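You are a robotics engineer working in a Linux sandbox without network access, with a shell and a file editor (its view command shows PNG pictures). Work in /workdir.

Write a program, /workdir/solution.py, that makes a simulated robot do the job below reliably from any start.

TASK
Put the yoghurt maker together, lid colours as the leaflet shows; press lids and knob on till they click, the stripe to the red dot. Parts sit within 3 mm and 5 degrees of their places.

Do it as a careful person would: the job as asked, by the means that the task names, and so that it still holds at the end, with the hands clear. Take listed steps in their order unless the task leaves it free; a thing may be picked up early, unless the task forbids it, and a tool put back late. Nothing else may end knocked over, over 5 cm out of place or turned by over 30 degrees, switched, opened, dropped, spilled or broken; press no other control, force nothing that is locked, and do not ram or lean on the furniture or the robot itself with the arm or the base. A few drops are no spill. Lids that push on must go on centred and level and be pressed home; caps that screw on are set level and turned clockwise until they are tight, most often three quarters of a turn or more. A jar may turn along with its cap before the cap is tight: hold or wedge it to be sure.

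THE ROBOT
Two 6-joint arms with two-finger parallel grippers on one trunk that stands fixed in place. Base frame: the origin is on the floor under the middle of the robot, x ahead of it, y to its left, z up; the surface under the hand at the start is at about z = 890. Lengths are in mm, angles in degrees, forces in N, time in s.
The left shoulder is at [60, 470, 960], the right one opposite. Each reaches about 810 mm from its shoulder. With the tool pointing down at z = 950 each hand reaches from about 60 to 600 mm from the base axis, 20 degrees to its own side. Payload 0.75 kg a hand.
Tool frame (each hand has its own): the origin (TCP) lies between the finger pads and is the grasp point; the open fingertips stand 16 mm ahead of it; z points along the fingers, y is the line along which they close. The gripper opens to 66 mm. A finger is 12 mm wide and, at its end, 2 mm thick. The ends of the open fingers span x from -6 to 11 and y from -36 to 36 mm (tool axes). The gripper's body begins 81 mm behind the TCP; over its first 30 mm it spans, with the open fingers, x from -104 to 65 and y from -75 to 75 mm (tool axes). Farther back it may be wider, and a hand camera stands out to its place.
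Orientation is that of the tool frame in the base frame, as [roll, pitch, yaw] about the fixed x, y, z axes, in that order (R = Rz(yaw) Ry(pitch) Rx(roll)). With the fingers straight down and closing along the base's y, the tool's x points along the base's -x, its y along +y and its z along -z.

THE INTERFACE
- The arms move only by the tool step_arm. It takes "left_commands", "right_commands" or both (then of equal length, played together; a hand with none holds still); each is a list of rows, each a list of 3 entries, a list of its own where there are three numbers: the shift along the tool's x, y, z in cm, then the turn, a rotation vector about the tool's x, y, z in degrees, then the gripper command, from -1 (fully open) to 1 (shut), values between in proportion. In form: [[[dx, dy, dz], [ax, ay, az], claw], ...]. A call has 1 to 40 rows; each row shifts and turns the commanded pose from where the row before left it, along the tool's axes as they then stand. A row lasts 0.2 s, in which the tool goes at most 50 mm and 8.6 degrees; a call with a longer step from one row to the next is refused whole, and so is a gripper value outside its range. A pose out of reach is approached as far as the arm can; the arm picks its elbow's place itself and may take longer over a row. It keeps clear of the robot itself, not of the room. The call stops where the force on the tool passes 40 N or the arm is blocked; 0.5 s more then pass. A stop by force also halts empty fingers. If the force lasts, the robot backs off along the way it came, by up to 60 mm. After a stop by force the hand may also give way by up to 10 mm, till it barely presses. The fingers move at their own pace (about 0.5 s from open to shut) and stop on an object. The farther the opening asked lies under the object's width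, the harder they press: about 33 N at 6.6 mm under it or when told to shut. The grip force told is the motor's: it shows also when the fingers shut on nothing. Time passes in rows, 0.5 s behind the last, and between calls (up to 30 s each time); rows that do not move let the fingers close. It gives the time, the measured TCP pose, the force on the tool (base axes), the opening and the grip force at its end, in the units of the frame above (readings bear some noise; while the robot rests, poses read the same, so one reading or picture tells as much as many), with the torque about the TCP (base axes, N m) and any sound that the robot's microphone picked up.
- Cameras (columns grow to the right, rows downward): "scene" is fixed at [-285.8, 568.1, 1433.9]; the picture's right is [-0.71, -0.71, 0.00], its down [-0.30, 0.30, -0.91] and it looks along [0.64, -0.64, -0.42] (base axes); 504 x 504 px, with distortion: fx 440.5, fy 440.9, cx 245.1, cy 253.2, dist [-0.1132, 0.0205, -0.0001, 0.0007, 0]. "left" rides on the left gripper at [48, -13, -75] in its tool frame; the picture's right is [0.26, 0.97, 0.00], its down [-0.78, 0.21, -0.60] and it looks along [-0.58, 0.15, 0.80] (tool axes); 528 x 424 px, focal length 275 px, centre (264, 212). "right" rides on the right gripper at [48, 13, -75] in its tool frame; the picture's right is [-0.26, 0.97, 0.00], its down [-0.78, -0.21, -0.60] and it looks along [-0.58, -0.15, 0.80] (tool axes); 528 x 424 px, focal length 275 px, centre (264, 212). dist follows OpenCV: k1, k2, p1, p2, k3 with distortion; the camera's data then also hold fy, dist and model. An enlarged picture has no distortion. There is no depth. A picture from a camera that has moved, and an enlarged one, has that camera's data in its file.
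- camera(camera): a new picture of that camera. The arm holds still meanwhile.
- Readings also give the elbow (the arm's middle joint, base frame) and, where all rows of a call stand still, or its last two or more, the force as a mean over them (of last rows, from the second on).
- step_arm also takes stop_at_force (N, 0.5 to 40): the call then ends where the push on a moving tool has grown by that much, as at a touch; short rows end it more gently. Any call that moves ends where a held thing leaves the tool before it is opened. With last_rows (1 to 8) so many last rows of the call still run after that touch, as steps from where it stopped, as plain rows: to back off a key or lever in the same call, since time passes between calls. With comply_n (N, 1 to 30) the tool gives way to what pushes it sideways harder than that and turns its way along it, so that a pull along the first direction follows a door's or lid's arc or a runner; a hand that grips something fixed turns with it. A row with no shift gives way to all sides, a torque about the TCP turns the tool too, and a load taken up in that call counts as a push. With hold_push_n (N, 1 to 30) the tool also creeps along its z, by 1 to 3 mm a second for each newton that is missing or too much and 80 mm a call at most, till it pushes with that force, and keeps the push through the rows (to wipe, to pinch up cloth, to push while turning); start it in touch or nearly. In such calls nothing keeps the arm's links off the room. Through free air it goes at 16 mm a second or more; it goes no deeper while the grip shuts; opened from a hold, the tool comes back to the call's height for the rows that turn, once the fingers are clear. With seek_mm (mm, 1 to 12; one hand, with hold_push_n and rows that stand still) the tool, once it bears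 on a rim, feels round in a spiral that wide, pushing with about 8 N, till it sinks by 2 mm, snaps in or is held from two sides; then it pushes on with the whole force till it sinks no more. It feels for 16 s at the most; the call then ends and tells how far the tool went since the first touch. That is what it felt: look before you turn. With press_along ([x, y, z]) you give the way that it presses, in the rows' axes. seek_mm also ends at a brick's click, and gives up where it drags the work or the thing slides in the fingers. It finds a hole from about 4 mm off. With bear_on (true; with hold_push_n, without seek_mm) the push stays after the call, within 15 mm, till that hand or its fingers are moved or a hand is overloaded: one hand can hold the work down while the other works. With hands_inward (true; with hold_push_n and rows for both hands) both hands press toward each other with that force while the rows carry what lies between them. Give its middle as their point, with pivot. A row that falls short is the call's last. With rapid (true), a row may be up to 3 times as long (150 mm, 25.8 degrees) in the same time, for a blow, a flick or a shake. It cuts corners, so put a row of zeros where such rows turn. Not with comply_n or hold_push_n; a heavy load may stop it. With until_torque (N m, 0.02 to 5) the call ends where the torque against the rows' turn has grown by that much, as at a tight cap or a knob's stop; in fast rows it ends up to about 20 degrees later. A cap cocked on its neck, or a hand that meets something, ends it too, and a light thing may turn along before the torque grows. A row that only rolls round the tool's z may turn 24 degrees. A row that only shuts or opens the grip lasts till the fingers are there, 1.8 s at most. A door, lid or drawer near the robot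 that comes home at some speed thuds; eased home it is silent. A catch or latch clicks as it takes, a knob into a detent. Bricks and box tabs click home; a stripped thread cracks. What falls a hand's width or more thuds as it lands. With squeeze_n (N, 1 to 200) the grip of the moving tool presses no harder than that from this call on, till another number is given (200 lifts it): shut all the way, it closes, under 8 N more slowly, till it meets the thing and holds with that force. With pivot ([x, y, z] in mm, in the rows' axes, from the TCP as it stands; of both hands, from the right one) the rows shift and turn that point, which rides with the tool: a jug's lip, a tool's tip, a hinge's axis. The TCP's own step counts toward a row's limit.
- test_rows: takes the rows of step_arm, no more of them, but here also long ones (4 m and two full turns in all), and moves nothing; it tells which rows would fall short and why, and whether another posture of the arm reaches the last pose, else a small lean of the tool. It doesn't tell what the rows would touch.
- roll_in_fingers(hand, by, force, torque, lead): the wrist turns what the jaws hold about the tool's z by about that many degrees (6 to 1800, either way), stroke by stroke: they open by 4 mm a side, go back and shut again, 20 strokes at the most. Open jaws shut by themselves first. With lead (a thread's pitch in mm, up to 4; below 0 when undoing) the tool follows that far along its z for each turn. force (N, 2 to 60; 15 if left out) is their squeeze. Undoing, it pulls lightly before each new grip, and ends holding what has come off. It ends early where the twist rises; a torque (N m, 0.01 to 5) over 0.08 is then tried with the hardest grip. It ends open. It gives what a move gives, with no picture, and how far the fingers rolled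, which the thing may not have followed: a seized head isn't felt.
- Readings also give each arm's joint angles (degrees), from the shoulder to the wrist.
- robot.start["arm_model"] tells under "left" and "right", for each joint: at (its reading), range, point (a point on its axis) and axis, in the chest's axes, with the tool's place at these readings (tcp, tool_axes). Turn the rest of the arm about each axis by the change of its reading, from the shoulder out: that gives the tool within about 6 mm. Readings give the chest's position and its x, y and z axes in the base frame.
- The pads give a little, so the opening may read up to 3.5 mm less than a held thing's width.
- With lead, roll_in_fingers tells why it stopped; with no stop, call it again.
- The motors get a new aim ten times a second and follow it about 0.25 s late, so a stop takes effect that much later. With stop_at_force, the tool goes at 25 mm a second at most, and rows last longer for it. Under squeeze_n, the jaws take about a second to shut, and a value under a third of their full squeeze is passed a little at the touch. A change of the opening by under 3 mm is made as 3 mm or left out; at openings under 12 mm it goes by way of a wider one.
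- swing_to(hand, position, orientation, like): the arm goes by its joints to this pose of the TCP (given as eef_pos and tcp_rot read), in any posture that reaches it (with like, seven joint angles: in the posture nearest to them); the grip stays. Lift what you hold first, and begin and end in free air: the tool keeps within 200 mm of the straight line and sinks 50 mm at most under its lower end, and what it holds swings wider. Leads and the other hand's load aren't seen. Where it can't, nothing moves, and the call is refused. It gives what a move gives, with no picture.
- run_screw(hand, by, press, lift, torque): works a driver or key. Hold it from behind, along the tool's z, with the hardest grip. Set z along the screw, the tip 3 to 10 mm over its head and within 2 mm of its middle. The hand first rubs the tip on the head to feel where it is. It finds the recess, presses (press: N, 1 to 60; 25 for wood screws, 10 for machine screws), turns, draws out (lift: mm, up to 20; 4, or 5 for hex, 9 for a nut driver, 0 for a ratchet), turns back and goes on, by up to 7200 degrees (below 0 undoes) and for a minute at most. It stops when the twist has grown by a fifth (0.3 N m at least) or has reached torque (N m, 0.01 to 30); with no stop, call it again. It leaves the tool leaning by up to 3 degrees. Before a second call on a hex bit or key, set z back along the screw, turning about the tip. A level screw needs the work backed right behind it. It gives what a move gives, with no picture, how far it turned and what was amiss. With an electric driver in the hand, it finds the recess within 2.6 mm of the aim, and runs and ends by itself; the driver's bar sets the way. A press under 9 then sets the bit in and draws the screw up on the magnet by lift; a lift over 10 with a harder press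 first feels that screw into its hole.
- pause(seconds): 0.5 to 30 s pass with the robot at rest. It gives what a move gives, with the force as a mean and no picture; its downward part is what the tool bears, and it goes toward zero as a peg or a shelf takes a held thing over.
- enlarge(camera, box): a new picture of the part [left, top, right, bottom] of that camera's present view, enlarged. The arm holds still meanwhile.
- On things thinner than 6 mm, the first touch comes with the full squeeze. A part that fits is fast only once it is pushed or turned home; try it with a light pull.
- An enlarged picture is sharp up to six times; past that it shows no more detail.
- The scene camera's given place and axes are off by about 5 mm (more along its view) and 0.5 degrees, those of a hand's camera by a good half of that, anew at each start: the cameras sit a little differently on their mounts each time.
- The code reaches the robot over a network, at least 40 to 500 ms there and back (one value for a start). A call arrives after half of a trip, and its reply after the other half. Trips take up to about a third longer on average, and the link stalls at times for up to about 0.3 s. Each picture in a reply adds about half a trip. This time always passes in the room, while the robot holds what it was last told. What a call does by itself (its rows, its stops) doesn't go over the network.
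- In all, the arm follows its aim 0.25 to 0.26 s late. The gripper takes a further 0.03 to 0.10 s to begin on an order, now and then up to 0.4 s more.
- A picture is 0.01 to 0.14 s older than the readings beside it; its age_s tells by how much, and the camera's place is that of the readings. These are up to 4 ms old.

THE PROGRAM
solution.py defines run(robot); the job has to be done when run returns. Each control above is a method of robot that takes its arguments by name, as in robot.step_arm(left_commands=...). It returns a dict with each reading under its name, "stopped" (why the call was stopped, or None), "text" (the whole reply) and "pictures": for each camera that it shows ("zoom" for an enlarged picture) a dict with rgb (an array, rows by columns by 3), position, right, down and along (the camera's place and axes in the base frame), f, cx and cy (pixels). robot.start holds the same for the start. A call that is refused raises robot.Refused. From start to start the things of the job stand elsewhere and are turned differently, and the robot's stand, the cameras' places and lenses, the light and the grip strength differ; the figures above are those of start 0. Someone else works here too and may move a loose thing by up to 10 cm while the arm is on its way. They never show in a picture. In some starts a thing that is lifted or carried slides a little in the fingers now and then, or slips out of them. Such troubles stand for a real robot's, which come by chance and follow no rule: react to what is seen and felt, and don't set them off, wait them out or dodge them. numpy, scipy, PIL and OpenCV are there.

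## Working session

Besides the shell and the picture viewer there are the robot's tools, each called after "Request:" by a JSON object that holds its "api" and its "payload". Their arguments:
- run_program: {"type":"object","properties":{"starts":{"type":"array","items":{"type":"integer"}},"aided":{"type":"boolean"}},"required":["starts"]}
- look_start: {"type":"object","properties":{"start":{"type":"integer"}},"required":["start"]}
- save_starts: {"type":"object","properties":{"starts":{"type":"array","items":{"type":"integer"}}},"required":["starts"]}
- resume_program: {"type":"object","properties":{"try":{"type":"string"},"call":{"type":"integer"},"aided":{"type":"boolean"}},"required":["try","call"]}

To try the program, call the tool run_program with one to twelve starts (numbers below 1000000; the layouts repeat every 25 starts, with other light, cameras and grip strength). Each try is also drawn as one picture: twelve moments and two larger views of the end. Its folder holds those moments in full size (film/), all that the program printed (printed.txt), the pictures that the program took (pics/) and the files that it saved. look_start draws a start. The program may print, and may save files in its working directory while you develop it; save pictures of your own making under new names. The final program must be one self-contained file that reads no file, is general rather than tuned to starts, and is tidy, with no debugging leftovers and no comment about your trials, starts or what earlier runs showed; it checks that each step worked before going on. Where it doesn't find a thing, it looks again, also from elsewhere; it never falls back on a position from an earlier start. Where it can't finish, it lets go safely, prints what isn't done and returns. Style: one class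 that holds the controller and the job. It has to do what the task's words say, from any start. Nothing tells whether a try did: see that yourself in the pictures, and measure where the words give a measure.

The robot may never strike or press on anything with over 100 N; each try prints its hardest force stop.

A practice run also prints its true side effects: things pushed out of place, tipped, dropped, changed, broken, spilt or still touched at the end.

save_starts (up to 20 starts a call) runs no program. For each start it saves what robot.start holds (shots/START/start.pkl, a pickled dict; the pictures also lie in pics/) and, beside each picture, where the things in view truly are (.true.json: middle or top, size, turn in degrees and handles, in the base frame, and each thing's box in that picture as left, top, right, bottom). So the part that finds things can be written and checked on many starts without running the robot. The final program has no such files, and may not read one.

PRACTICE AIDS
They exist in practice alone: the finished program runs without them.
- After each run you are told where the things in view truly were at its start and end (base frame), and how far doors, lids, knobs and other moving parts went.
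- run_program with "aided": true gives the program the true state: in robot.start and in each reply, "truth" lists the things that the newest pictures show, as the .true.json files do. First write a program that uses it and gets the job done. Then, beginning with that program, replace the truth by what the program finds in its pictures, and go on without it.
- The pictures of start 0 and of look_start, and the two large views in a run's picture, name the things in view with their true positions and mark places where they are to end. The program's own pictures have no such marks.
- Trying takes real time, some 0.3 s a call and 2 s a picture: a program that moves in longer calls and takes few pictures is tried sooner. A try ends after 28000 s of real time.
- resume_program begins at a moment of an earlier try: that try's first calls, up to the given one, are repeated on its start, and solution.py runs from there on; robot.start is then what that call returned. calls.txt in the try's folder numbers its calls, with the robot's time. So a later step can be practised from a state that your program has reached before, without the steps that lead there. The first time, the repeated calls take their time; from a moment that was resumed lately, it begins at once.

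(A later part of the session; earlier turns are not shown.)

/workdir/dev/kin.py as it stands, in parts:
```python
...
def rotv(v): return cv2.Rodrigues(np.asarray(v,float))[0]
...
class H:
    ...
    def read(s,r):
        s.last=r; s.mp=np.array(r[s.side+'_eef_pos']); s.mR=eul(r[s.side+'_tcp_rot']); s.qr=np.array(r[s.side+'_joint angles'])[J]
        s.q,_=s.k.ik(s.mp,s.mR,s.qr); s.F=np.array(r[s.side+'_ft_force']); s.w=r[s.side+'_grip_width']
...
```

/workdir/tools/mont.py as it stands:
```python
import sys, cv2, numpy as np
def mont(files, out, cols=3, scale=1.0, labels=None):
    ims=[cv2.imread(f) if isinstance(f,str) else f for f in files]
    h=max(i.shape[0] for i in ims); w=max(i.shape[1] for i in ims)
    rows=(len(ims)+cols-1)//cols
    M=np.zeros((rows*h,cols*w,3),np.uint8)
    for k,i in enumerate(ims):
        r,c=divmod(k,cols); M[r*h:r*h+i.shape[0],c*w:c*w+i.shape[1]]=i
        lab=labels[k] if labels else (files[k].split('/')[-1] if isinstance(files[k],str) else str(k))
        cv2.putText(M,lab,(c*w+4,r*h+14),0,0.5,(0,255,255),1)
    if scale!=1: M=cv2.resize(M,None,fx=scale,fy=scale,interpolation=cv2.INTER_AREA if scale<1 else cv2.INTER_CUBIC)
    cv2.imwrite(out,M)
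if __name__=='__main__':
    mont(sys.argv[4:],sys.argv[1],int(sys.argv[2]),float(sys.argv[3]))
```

View /workdir/view/a.png

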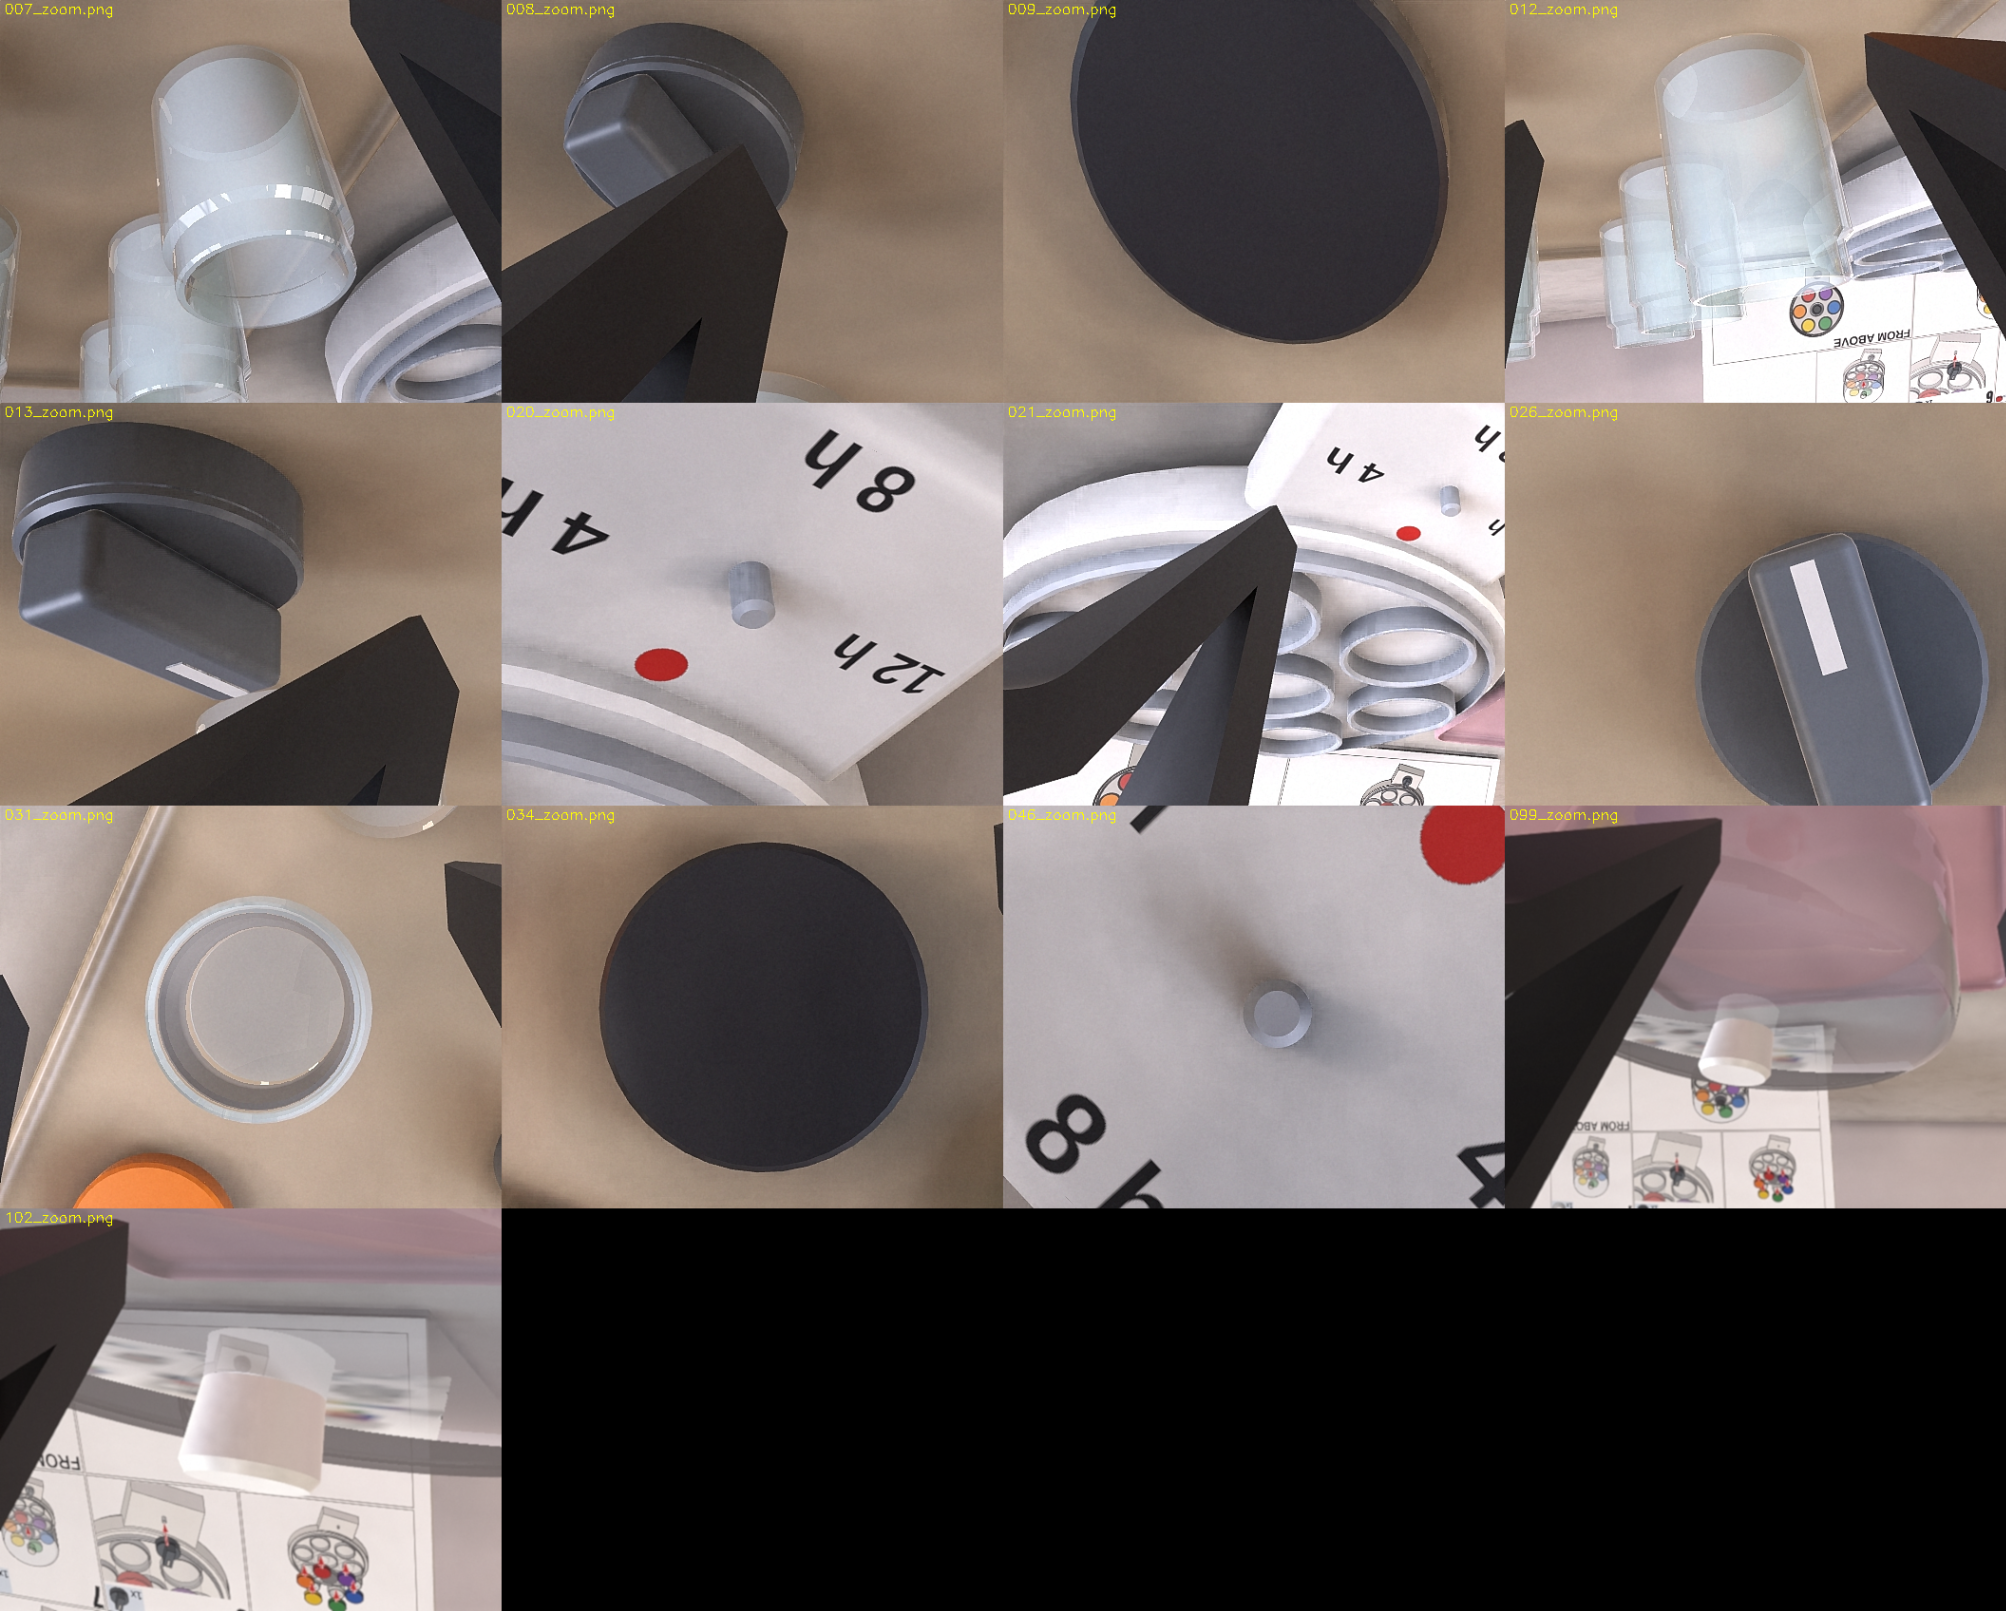

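```bash
cd /workdir; cat > tools/v.py <<'E'
import sys; sys.path.insert(0,'/workdir/tools')
exec(open('/workdir/dev/kin.py').read())
from mont import mont
from scipy.optimize import least_squares
from scipy import ndimage as ni
class Cam:
    def __init__(s,pic):
        s.img=pic['rgb']; s.c=np.array(pic['position'],float); u,_,v=np.linalg.svd(np.array([pic['right'],pic['down'],pic['along']]).T); s.R=u@v
        s.f=pic['f']; s.o=np.array([pic['cx'],pic['cy']])-0.5
    def moved(s,x):
        import copy; c=copy.copy(s); c.c=s.c+x[:3]; c.R=rotv(np.radians(x[3:6]))@s.R; return c
    def px(s,P):
        v=(np.asarray(P)-s.c)@s.R; return s.o+s.f*v[...,:2]/v[...,2:]
    def ray(s,u):
        u=np.asarray(u,float); d=np.concatenate([(u-s.o)/s.f,np.ones(u.shape[:-1]+(1,))],-1); return d@s.R.T
    def on(s,u,z):
        d=s.ray(u); return s.c+d*((z-s.c[2])/d[...,2:])
    def top(s,c,z,half,res):
        g=np.arange(-half,half,res); X,Y=np.meshgrid(-g,-g,indexing='ij')
        u=s.px(np.stack([X+c[0],Y+c[1],np.full_like(X,z)],-1)).astype(np.float32)
        return cv2.remap(s.img,u[...,0],u[...,1],cv2.INTER_CUBIC)
def circ(c,r,z,n=90):
    a=np.linspace(0,2*np.pi,n,endpoint=False); return np.c_[c[0]+r*np.cos(a),c[1]+r*np.sin(a),np.full(n,z)]
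def draw(cam,curves,k=3,img=None):
    im=cv2.resize((cam.img if img is None else img)[...,::-1],None,fx=k,fy=k,interpolation=cv2.INTER_CUBIC)
    for i,P in enumerate(curves):
        for u in (cam.px(P)+0.5)*k-0.5:
            if np.abs(u).max()<1e4: cv2.circle(im,(int(round(u[0])),int(round(u[1]))),1,(0,0,255) if i%2==0 else (0,255,0),-1)
    return im
E
cat > /tmp/t.py <<'E'
exec(open('tools/v.py').read())
S=[s for s in pickle.load(open('runs/008_start0/shots.pkl','rb')) if s['tag']=='base']
ims=[Cam(s['pic']).top([563,-64.5],936,130,0.5)[...,::-1] for s in S]
mont(ims[:8],'view/a.png',4)
for s in S[:2]:
    c=Cam(s['pic']); print(s['mR'].T@(c.c-s['mp']), (s['mR'].T@c.R).T.round(3).tolist())
E
python3 /tmp/t.py
```

```text
[ 48.80571295  12.15866807 -74.83087046] [[-0.254, 0.967, 0.001], [-0.776, -0.203, -0.597], [-0.578, -0.153, 0.802]]
[ 48.40375762  12.34633318 -74.69969414] [[-0.254, 0.967, 0.002], [-0.776, -0.203, -0.598], [-0.578, -0.153, 0.802]]
```

View /workdir/view/a.png

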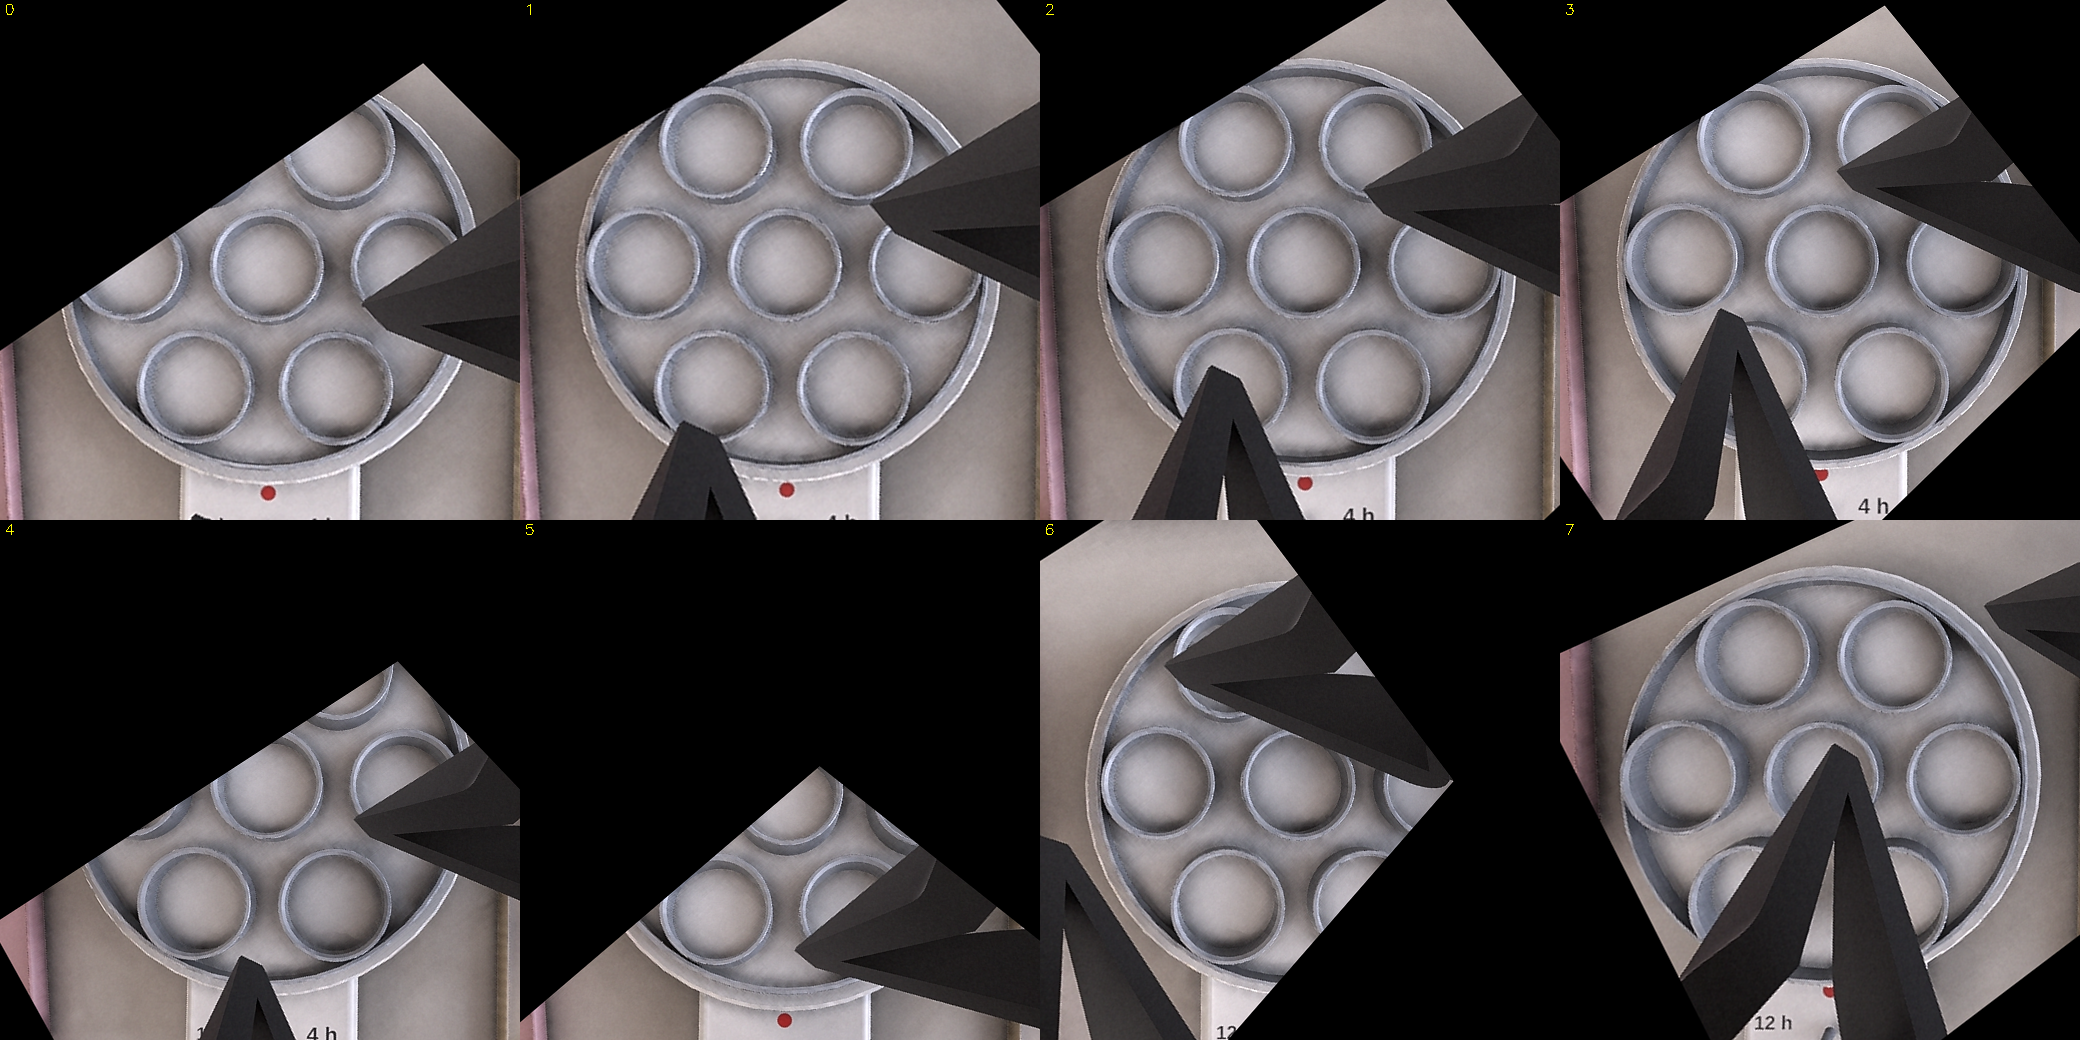

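```bash
cd /workdir; cat > /tmp/t.py <<'E'
exec(open('tools/v.py').read())
S=[s for s in pickle.load(open('runs/007_start0/shots.pkl','rb'))]
im=S[8]['pic']['rgb'].astype(float)
L=np.log(im+4)
ch=L[...,2]-L[...,0]
print(np.percentile(ch,[1,50,99]))
a=np.clip((ch+0.2)/0.4*255,0,255).astype(np.uint8)
mont([cv2.resize(S[8]['pic']['rgb'][...,::-1],None,fx=2,fy=2,interpolation=cv2.INTER_CUBIC),cv2.resize(cv2.cvtColor(a,8),None,fx=2,fy=2,interpolation=cv2.INTER_CUBIC)],'view/a.png',2)
E
python3 /tmp/t.py
```

```text
[-0.22314355 -0.02985296  0.13353139]
```

View /workdir/view/a.png

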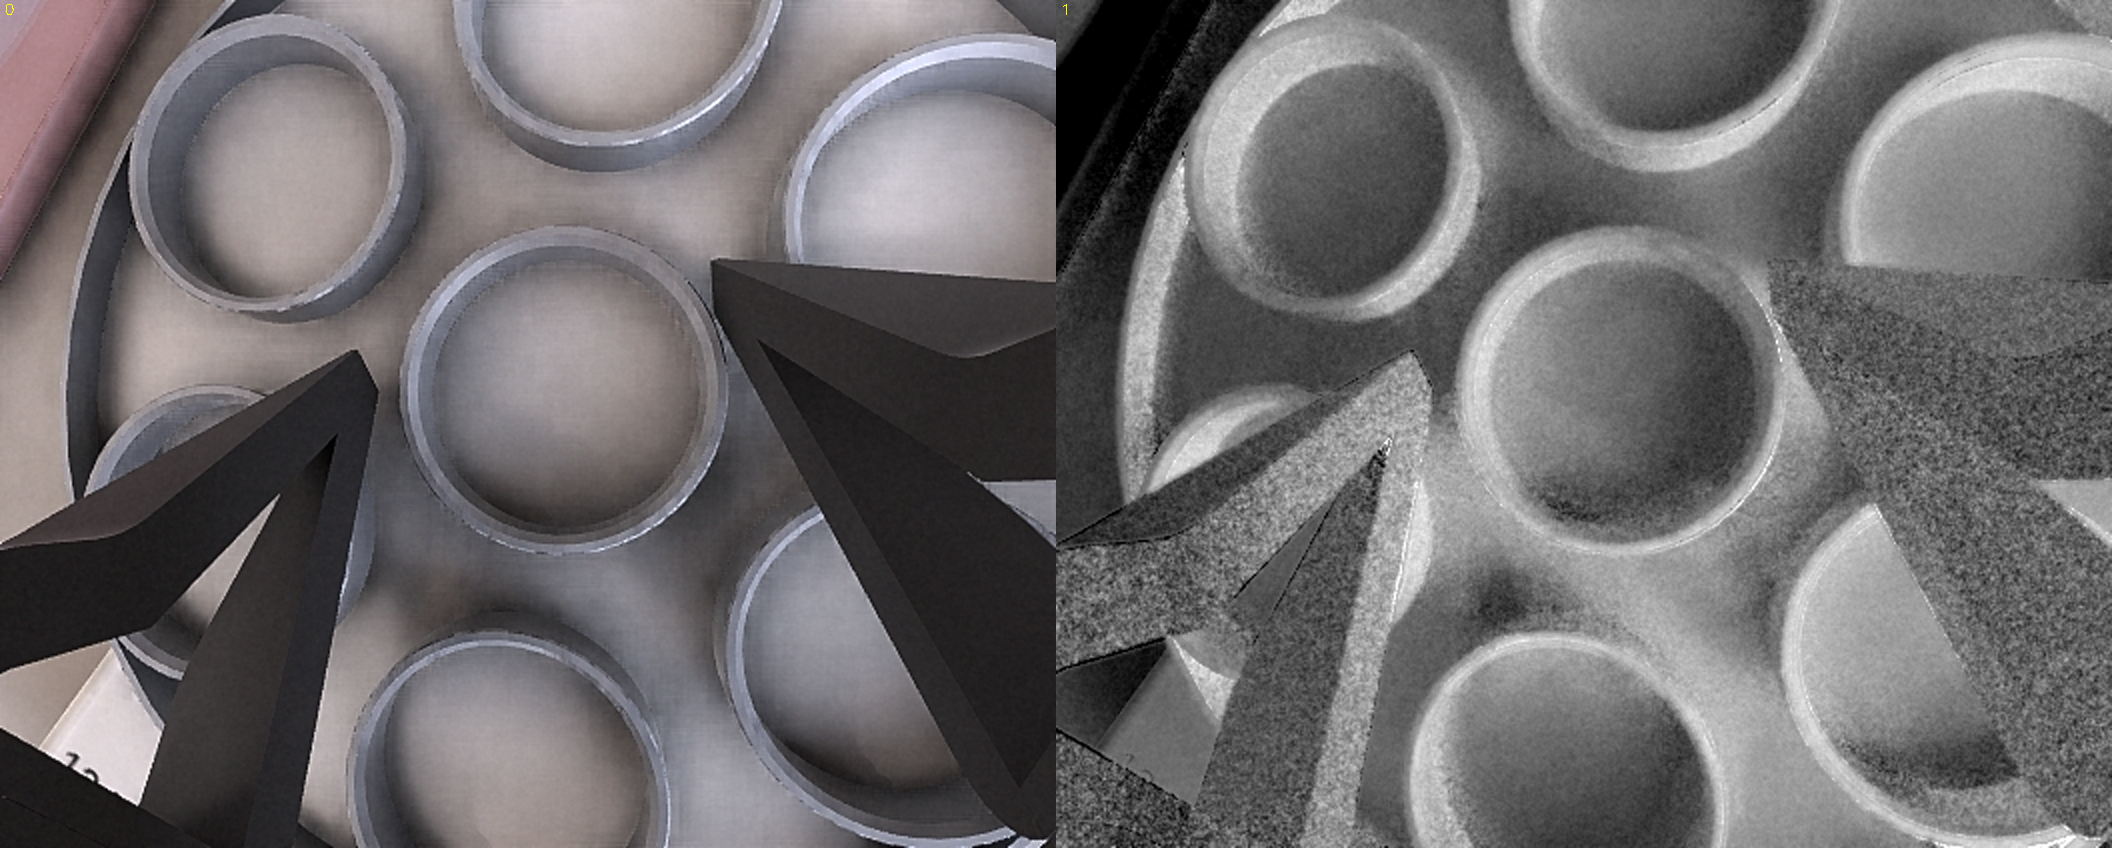

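```bash
cd /workdir; cat >> tools/v.py <<'E'
def grads(img,sig=0.8):
    L=np.log(img.astype(np.float32)+12)
    L=cv2.GaussianBlur(L,(0,0),sig)
    return cv2.Sobel(L,cv2.CV_32F,1,0,ksize=1)/2,cv2.Sobel(L,cv2.CV_32F,0,1,ksize=1)/2
def samp(A,u):
    sh=u.shape[:-1]; u=u.reshape(-1,2).astype(np.float32); n=len(u); pad=(-n)%256
    u=np.vstack([u,np.zeros((pad,2),np.float32)]).reshape(-1,256,2)
    o=cv2.remap(A,u,None,cv2.INTER_LINEAR); return o.reshape((-1,)+A.shape[2:])[:n].reshape(sh+A.shape[2:])
def ring(c,r,z,n=72):
    a=np.linspace(0,2*np.pi,n,endpoint=False)
    return np.c_[c[0]+r*np.cos(a),c[1]+r*np.sin(a),np.full(n,z)],np.c_[-np.sin(a),np.cos(a),np.zeros(n)]
def normals(cam,P,T):
    u=cam.px(P); t=cam.px(P+0.1*T)-u; t/=np.linalg.norm(t,axis=-1,keepdims=True)+1e-9
    return u,np.stack([t[...,1],-t[...,0]],-1)
def energy(G,u,n,sat=0.03):
    gx,gy=samp(G[0],u),samp(G[1],u)
    a=np.sqrt(((gx*n[...,:1]+gy*n[...,1:])**2).mean(-1)); b=np.sqrt(((gx*n[...,1:]-gy*n[...,:1])**2).mean(-1))
    e=np.maximum(a-1.0*b,0); return e/(e+sat)
def darkmask(img):
    g=cv2.GaussianBlur(img.mean(2).astype(np.float32),(0,0),1)
    m=(g<62).astype(np.uint8); m=cv2.morphologyEx(m,cv2.MORPH_OPEN,np.ones((7,7)))
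    m=cv2.dilate(m,np.ones((11,11))); m[:3]=m[-3:]=1; m[:,:3]=m[:,-3:]=1
    return (1-m).astype(np.float32)
def fit(G,ok,model,x0,prior,sigs=(6,4,3,2,1.5,1,1,0.7,0.7)):
    x=np.array(x0,float)
    for sg in sigs:
      for it in range(3):
        cam,P,T=model(x); u,n=normals(cam,P,T)
        Jm=[]
        for k in range(len(x)):
            d=np.zeros(len(x)); d[k]=0.01; c2,P2,_=model(x+d); Jm.append(((c2.px(P2)-u)*n).sum(1)/0.01)
        Jm=np.array(Jm).T
        d=np.linspace(-2.5,2.5,21)*sg; U=u[:,None]+d[None,:,None]*n[:,None]
        E=energy(G,U,np.broadcast_to(n[:,None],U.shape))*samp(ok,U)
        W=E**3*np.exp(-0.5*(d/sg)**2); w=W.sum(1); m=(W*d).sum(1)/(w+1e-9); w=w/(w+0.5)
        A=Jm.T@(Jm*w[:,None])/sg**2/4+np.diag(1/np.array(prior)**2.); b=Jm.T@(w*m)/sg**2/4*1.5-(x-x0)/np.array(prior)**2.
        x+=np.linalg.solve(A,b)
    cam,P,T=model(x); u,n=normals(cam,P,T); v=samp(ok,u)
    return x,(energy(G,u,n)*v).sum()/v.sum()
def wells(c,yaw,pr=71):
    a=np.radians(yaw+np.array([30,90,150,210,270,330])); return np.vstack([c,c+pr*np.c_[np.cos(a),np.sin(a)]])
E
cat > /tmp/t.py <<'E'
exec(open('tools/v.py').read())
S=[s for s in pickle.load(open('runs/008_start0/shots.pkl','rb')) if s['tag']=='base']
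W=wells(np.array([563,-64.5]),1)
def model_pts(cam,edges):
    P=[];T=[]
    for w in W:
        for r,z in edges:
            p,t=ring(w,r,z); P.append(p);T.append(t)
    return np.vstack(P),np.vstack(T)
cams=[];ims=[]
for s in S:
    cam=Cam(s['pic']); G=grads(cam.img); ok=darkmask(cam.img)
    P,T=model_pts(cam,[(28,936),(27,936),(25.5,934.5)])
    best=[]
    for dx in range(-8,9,2):
        for dy in range(-8,9,2):
            u,n=normals(cam.moved(np.array([dx,dy,0,0,0,0.])),P,T); v=samp(ok,u); best.append(((energy(G,u,n)*v).sum()/v.sum(),dx,dy))
    _,dx,dy=max(best)
    x,sc=fit(G,ok,lambda x:(cam.moved(x),P,T),[dx,dy,0,0,0,0],[20,20,20,5,5,5])
    print(x.round(2),round(sc,3)); cams.append((cam.moved(x),G,ok))
    ims.append(draw(cam.moved(x),[P],2))
rs=np.arange(22,33,0.1); zs=np.arange(940,916,-0.2)
M=np.zeros((len(zs),len(rs)));N=M.copy()
for cam,G,ok in cams:
    for i,z in enumerate(zs):
        P=np.array([np.vstack([ring(w,r,z,36)[0] for w in W]) for r in rs]); T=np.vstack([ring(w,1,z,36)[1] for w in W])
        u,n=normals(cam,P,T); v=samp(ok,u); M[i]+=(energy(G,u,n)*v).sum(1); N[i]+=v.sum(1)
M/=N
import matplotlib; matplotlib.use('Agg'); import matplotlib.pyplot as plt
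plt.figure(figsize=(8,10)); plt.imshow(M,extent=[22,33,916,940]); plt.savefig('view/b.png')
mont([ims[3],ims[7]],'view/a.png',2)
E
python3 /tmp/t.py
```

```text
[-4.33  9.29  1.58 -2.23 -1.95  1.31] 0.639
[-3.98  1.84 -0.78 -0.16 -1.79  1.28] 0.661
[-8.89  5.03  2.14 -1.41 -3.23  1.09] 0.629
[-2.92  1.2   0.92 -0.22 -1.26  1.52] 0.626
[-4.99  2.71  2.36 -0.83 -2.64  1.65] 0.607
[-13.    -9.07  -1.73   3.76  -5.42   0.49] 0.555
[-3.04  2.27  0.6  -1.11 -1.34  1.26] 0.676
[-2.98  3.71  0.97 -0.65 -1.27  1.46] 0.629
[-2.48  0.67  0.51 -0.21 -1.21  1.47] 0.649
[-7.59 24.06 -2.77 -8.73 -3.34  0.74] 0.593
[-12.43   1.67  -0.36   0.41  -5.21   2.16] 0.592Traceback (most recent call last):
  File "/tmp/t.py", line 29, in <module>
    import matplotlib; matplotlib.use('Agg'); import matplotlib.pyplot as plt
    ^^^^^^^^^^^^^^^^^
ModuleNotFoundError: No module named 'matplotlib'
```

```bash
cd /workdir; cat >> tools/v.py <<'E'
def rzmap(items,rs,zs,out,k=5,arc=None):
    """items: (cam,G,ok,centres)"""
    M=np.zeros((len(zs),len(rs)));N=M.copy()+1e-9
    for cam,G,ok,W in items:
        for i,z in enumerate(zs):
            n=max(36,int(rs[0]*1.5))
            P=np.array([np.vstack([ring(w,r,z,n)[0] for w in W]) for r in rs]); T=np.vstack([ring(w,1,z,n)[1] for w in W])
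            u,nn=normals(cam,P,T); v=samp(ok,u); M[i]+=(energy(G,u,nn)*v).sum(1); N[i]+=v.sum(1)
    M/=N
    im=cv2.applyColorMap((255*(M-M.min())/(M.max()-M.min())).astype(np.uint8),cv2.COLORMAP_TURBO)
    kx=max(1,900//len(rs)); ky=max(1,800//len(zs))
    im=cv2.resize(im,None,fx=kx,fy=ky,interpolation=cv2.INTER_NEAREST)
    pk=np.argwhere((M==ni.maximum_filter(M,7))&(M>np.percentile(M,70)))
    for i,j in sorted(pk.tolist(),key=lambda p:-M[p[0],p[1]])[:16]:
        print('peak r %.2f z %.2f  %.3f'%(rs[j],zs[i],M[i,j])); cv2.putText(im,'%.1f,%.1f'%(rs[j],zs[i]),(j*kx,i*ky),0,0.45,(255,255,255),1)
    cv2.imwrite(out,im); return M
E
cat > /tmp/t.py <<'E'
exec(open('tools/v.py').read())
S=[s for s in pickle.load(open('runs/008_start0/shots.pkl','rb')) if s['tag']=='base']
S=[S[i] for i in (1,2,3,4,6,7,8)]
W=wells(np.array([563,-64.5]),1)
def model_pts(W,edges):
    P=[];T=[]
    for w in W:
        for r,z in edges:
            p,t=ring(w,r,z); P.append(p);T.append(t)
    return np.vstack(P),np.vstack(T)
cams=[];ims=[]
for s in S:
    cam=Cam(s['pic']); G=grads(cam.img,0.6); ok=darkmask(cam.img)
    P,T=model_pts(W,[(28,936),(27,936),(25.5,934.5)])
    x,sc=fit(G,ok,lambda x:(cam.moved(x),P,T),[-3,2,0.7,-0.4,-1.3,1.4],[20,20,20,5,5,5],sigs=(3,2,1.5,1,1,.7,.7))
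    print(x.round(2),round(sc,3)); cams.append((cam.moved(x),G,ok,W))
    ims.append(draw(cam.moved(x),[P],2))
rzmap(cams,np.arange(22,33,0.1),np.arange(940,916,-0.2),'view/b.png')
mont([ims[2],cv2.imread('view/b.png')],'view/a.png',2)
E
python3 /tmp/t.py
```

```text
[-3.28  1.79 -1.03 -0.13 -1.64  1.35] 0.677
[-3.18  1.88  0.29 -0.29 -1.52  1.4 ] 0.665
[-2.66  1.11  0.86 -0.18 -1.2   1.54] 0.639
[-2.92 -0.01  0.61  0.34 -1.82  1.66] 0.63
[-3.01  1.99  0.49 -1.   -1.34  1.27] 0.673
[-2.81  3.47  0.84 -0.59 -1.25  1.48] 0.619
[-2.38  0.62  0.47 -0.2  -1.2   1.49] 0.652
peak r 25.40 z 934.60  0.729
peak r 28.40 z 935.80  0.684
peak r 26.70 z 936.60  0.622
peak r 27.40 z 931.60  0.602
peak r 28.70 z 928.00  0.542
peak r 25.60 z 926.00  0.526
peak r 27.30 z 922.60  0.493
peak r 24.40 z 940.00  0.487
peak r 24.90 z 929.60  0.480
peak r 26.70 z 919.80  0.475
```

View /workdir/view/a.png

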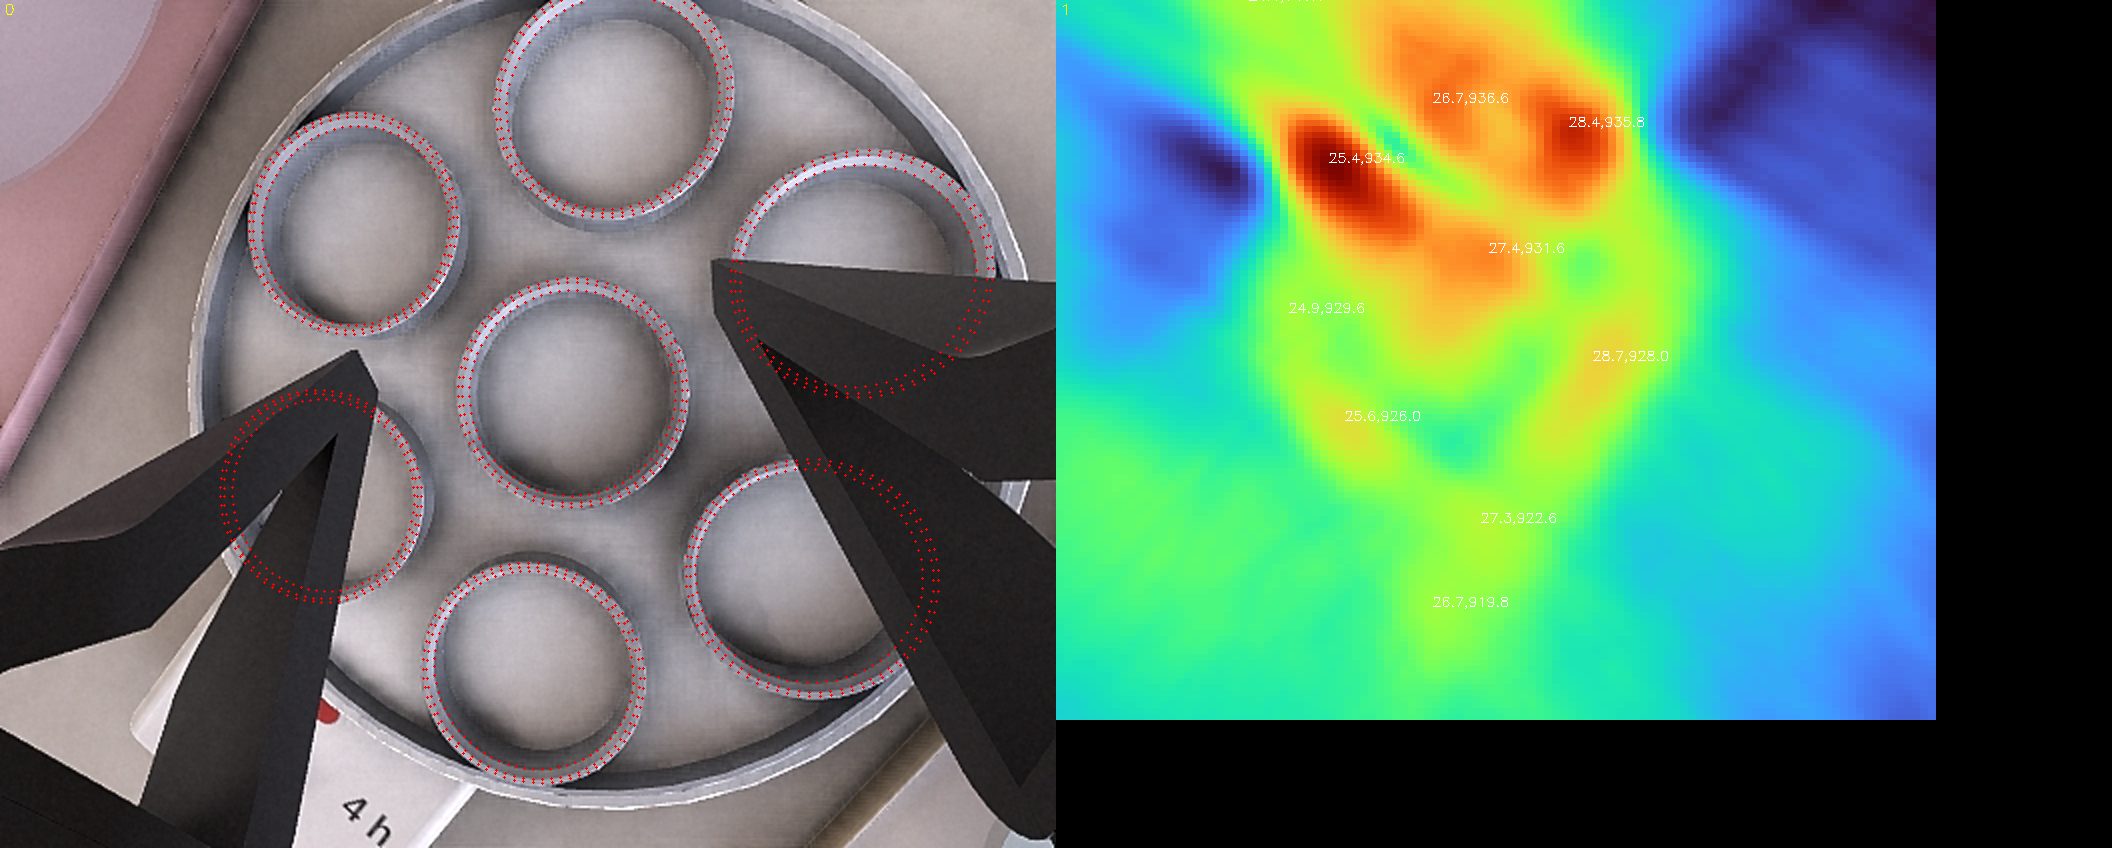

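```bash
cd /workdir; cat > /tmp/t.py <<'E'
exec(open('tools/v.py').read())
S=[s for s in pickle.load(open('runs/008_start0/shots.pkl','rb')) if s['tag']=='base']
S7=pickle.load(open('runs/007_start0/shots.pkl','rb'))
S=[S[i] for i in (0,1,2,3,4,6,7,8,9,10)]+[S7[i] for i in (4,5,6,7)]
C=np.array([563,-64.5])
W=wells(C,1)
def model_pts(cam,W):
    P=[];T=[]
    for w in W:
        for r,z,side in [(28.45,936,0),(27.2,936,0),(25.5,934.4,0),(25.5,926,1),(28.5,926,-1)]:
            p,t=ring(w,r,z); nrm=np.c_[t[:,1],-t[:,0]]; k=((p-cam.c)[:,:2]*nrm).sum(1)/(cam.c[2]-z)
            m=np.ones(len(p),bool) if side==0 else k*side>0.08
            P.append(p[m]);T.append(t[m])
    return np.vstack(P),np.vstack(T)
cams=[];ims=[]
for s in S:
    cam=Cam(s['pic']); G=grads(cam.img,0.6); ok=darkmask(cam.img)
    P,T=model_pts(cam,W)
    x,sc=fit(G,ok,lambda x:(cam.moved(x),P,T),[-3,2,0.7,-0.4,-1.3,1.4],[20,20,20,5,5,5],sigs=(3,2,1.5,1,1,.7,.7))
    c2=cam.moved(x); tcp=c2.c+c2.R@cam.R.T@(s['mp']-cam.c)
    print(x.round(2),round(sc,3),'tcp err',(tcp-s['mp']).round(1),s['q'].round(0)); cams.append((cam.moved(x),G,ok,W))
    ims.append(draw(cam.moved(x),[P],2))
rzmap(cams,np.arange(22,33,0.1),np.arange(940,916,-0.2),'view/b.png')
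rzmap([c[:3]+([C],) for c in cams],np.arange(95,120,0.2),np.arange(940,886,-0.4),'view/c.png')
mont([cv2.imread('view/b.png'),cv2.imread('view/c.png')],'view/a.png',2)
E
python3 /tmp/t.py
```

```text
[-2.42  2.54 -0.92 -0.36 -1.53  1.52] 0.649 tcp err [-0.1  1.7 -1.2] [ 39.  21.  68.   7.  62. 166.]
[-3.22  1.03 -1.32  0.03 -1.69  1.45] 0.65 tcp err [-0.9  0.9 -1.5] [ 36.  24.  63.   8.  59. 165.]
[-2.23  1.89  0.61 -0.32 -1.29  1.52] 0.653 tcp err [-0.5  1.2  0.4] [ 36.  30.  61.   8.  55. 165.]
[-2.47  1.2   0.98 -0.19 -1.17  1.57] 0.626 tcp err [-0.9  0.7  0.8] [ 37.  38.  55.   9.  53. 165.]
[-0.79  1.24  1.48 -0.16 -0.92  1.65] 0.627 tcp err [0.5 0.7 1.3] [ 38.  25.  75.   7.  51. 165.]
[-2.69  0.12  0.57 -0.29 -1.25  1.31] 0.659 tcp err [-1.3 -0.3  0.5] [ 41.  43.  46.  12.  47. 163.]
[-2.07  3.02  1.01 -0.51 -1.14  1.57] 0.614 tcp err [-0.6  2.1  0.8] [ 30.  36.  54.   8.  56. 165.]
[-2.04  0.94  0.74 -0.31 -1.14  1.48] 0.645 tcp err [-0.7  0.4  0.6] [ 37.  34.  60.  11.  47. 163.]
[-1.05  0.7   0.95 -0.24 -0.94  1.55] 0.669 tcp err [0.4 0.  0.7] [ 44.  32.  59.   7.  59. 166.]
[-2.18  2.5   0.45 -0.11 -1.38  1.72] 0.619 tcp err [ 0.1  1.7 -0.1] [ 35.  26.  68.   4.  67. 168.]
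[-1.43  1.5  -1.25  0.   -1.37  1.59] 0.633 tcp err [ 0.6  1.2 -1.5] [ 37.  15.  76.   7.  61. 166.]
[-2.27  0.77 -1.18 -0.01 -1.49  1.53] 0.637 tcp err [-0.2  0.6 -1.4] [ 37.  24.  63.   8.  59. 166.]
[-1.81  1.61  0.52 -0.27 -1.18  1.51] 0.641 tcp err [-0.2  1.   0.3] [ 37.  30.  61.   8.  56. 165.]
[-2.14  1.51  1.12 -0.27 -1.18  1.55] 0.624 tcp err [-0.5  0.9  0.9] [ 37.  38.  56.   8.  53. 165.]
peak r 25.50 z 934.40  0.748
peak r 28.50 z 935.80  0.704
peak r 26.70 z 936.60  0.625
peak r 27.00 z 931.60  0.609
peak r 28.70 z 927.00  0.551
peak r 29.00 z 928.60  0.546
peak r 25.50 z 926.20  0.539
peak r 27.10 z 922.60  0.500
peak r 24.90 z 929.60  0.500
peak r 24.70 z 939.60  0.491
peak r 100.80 z 933.60  0.827
peak r 112.00 z 924.80  0.772
peak r 101.60 z 925.20  0.626
peak r 114.40 z 914.80  0.528
peak r 106.20 z 918.80  0.514
peak r 95.80 z 934.00  0.479
peak r 111.40 z 918.40  0.464
peak r 113.60 z 908.00  0.457
peak r 116.60 z 904.40  0.452
peak r 115.60 z 905.20  0.451
peak r 96.60 z 929.20  0.403
```

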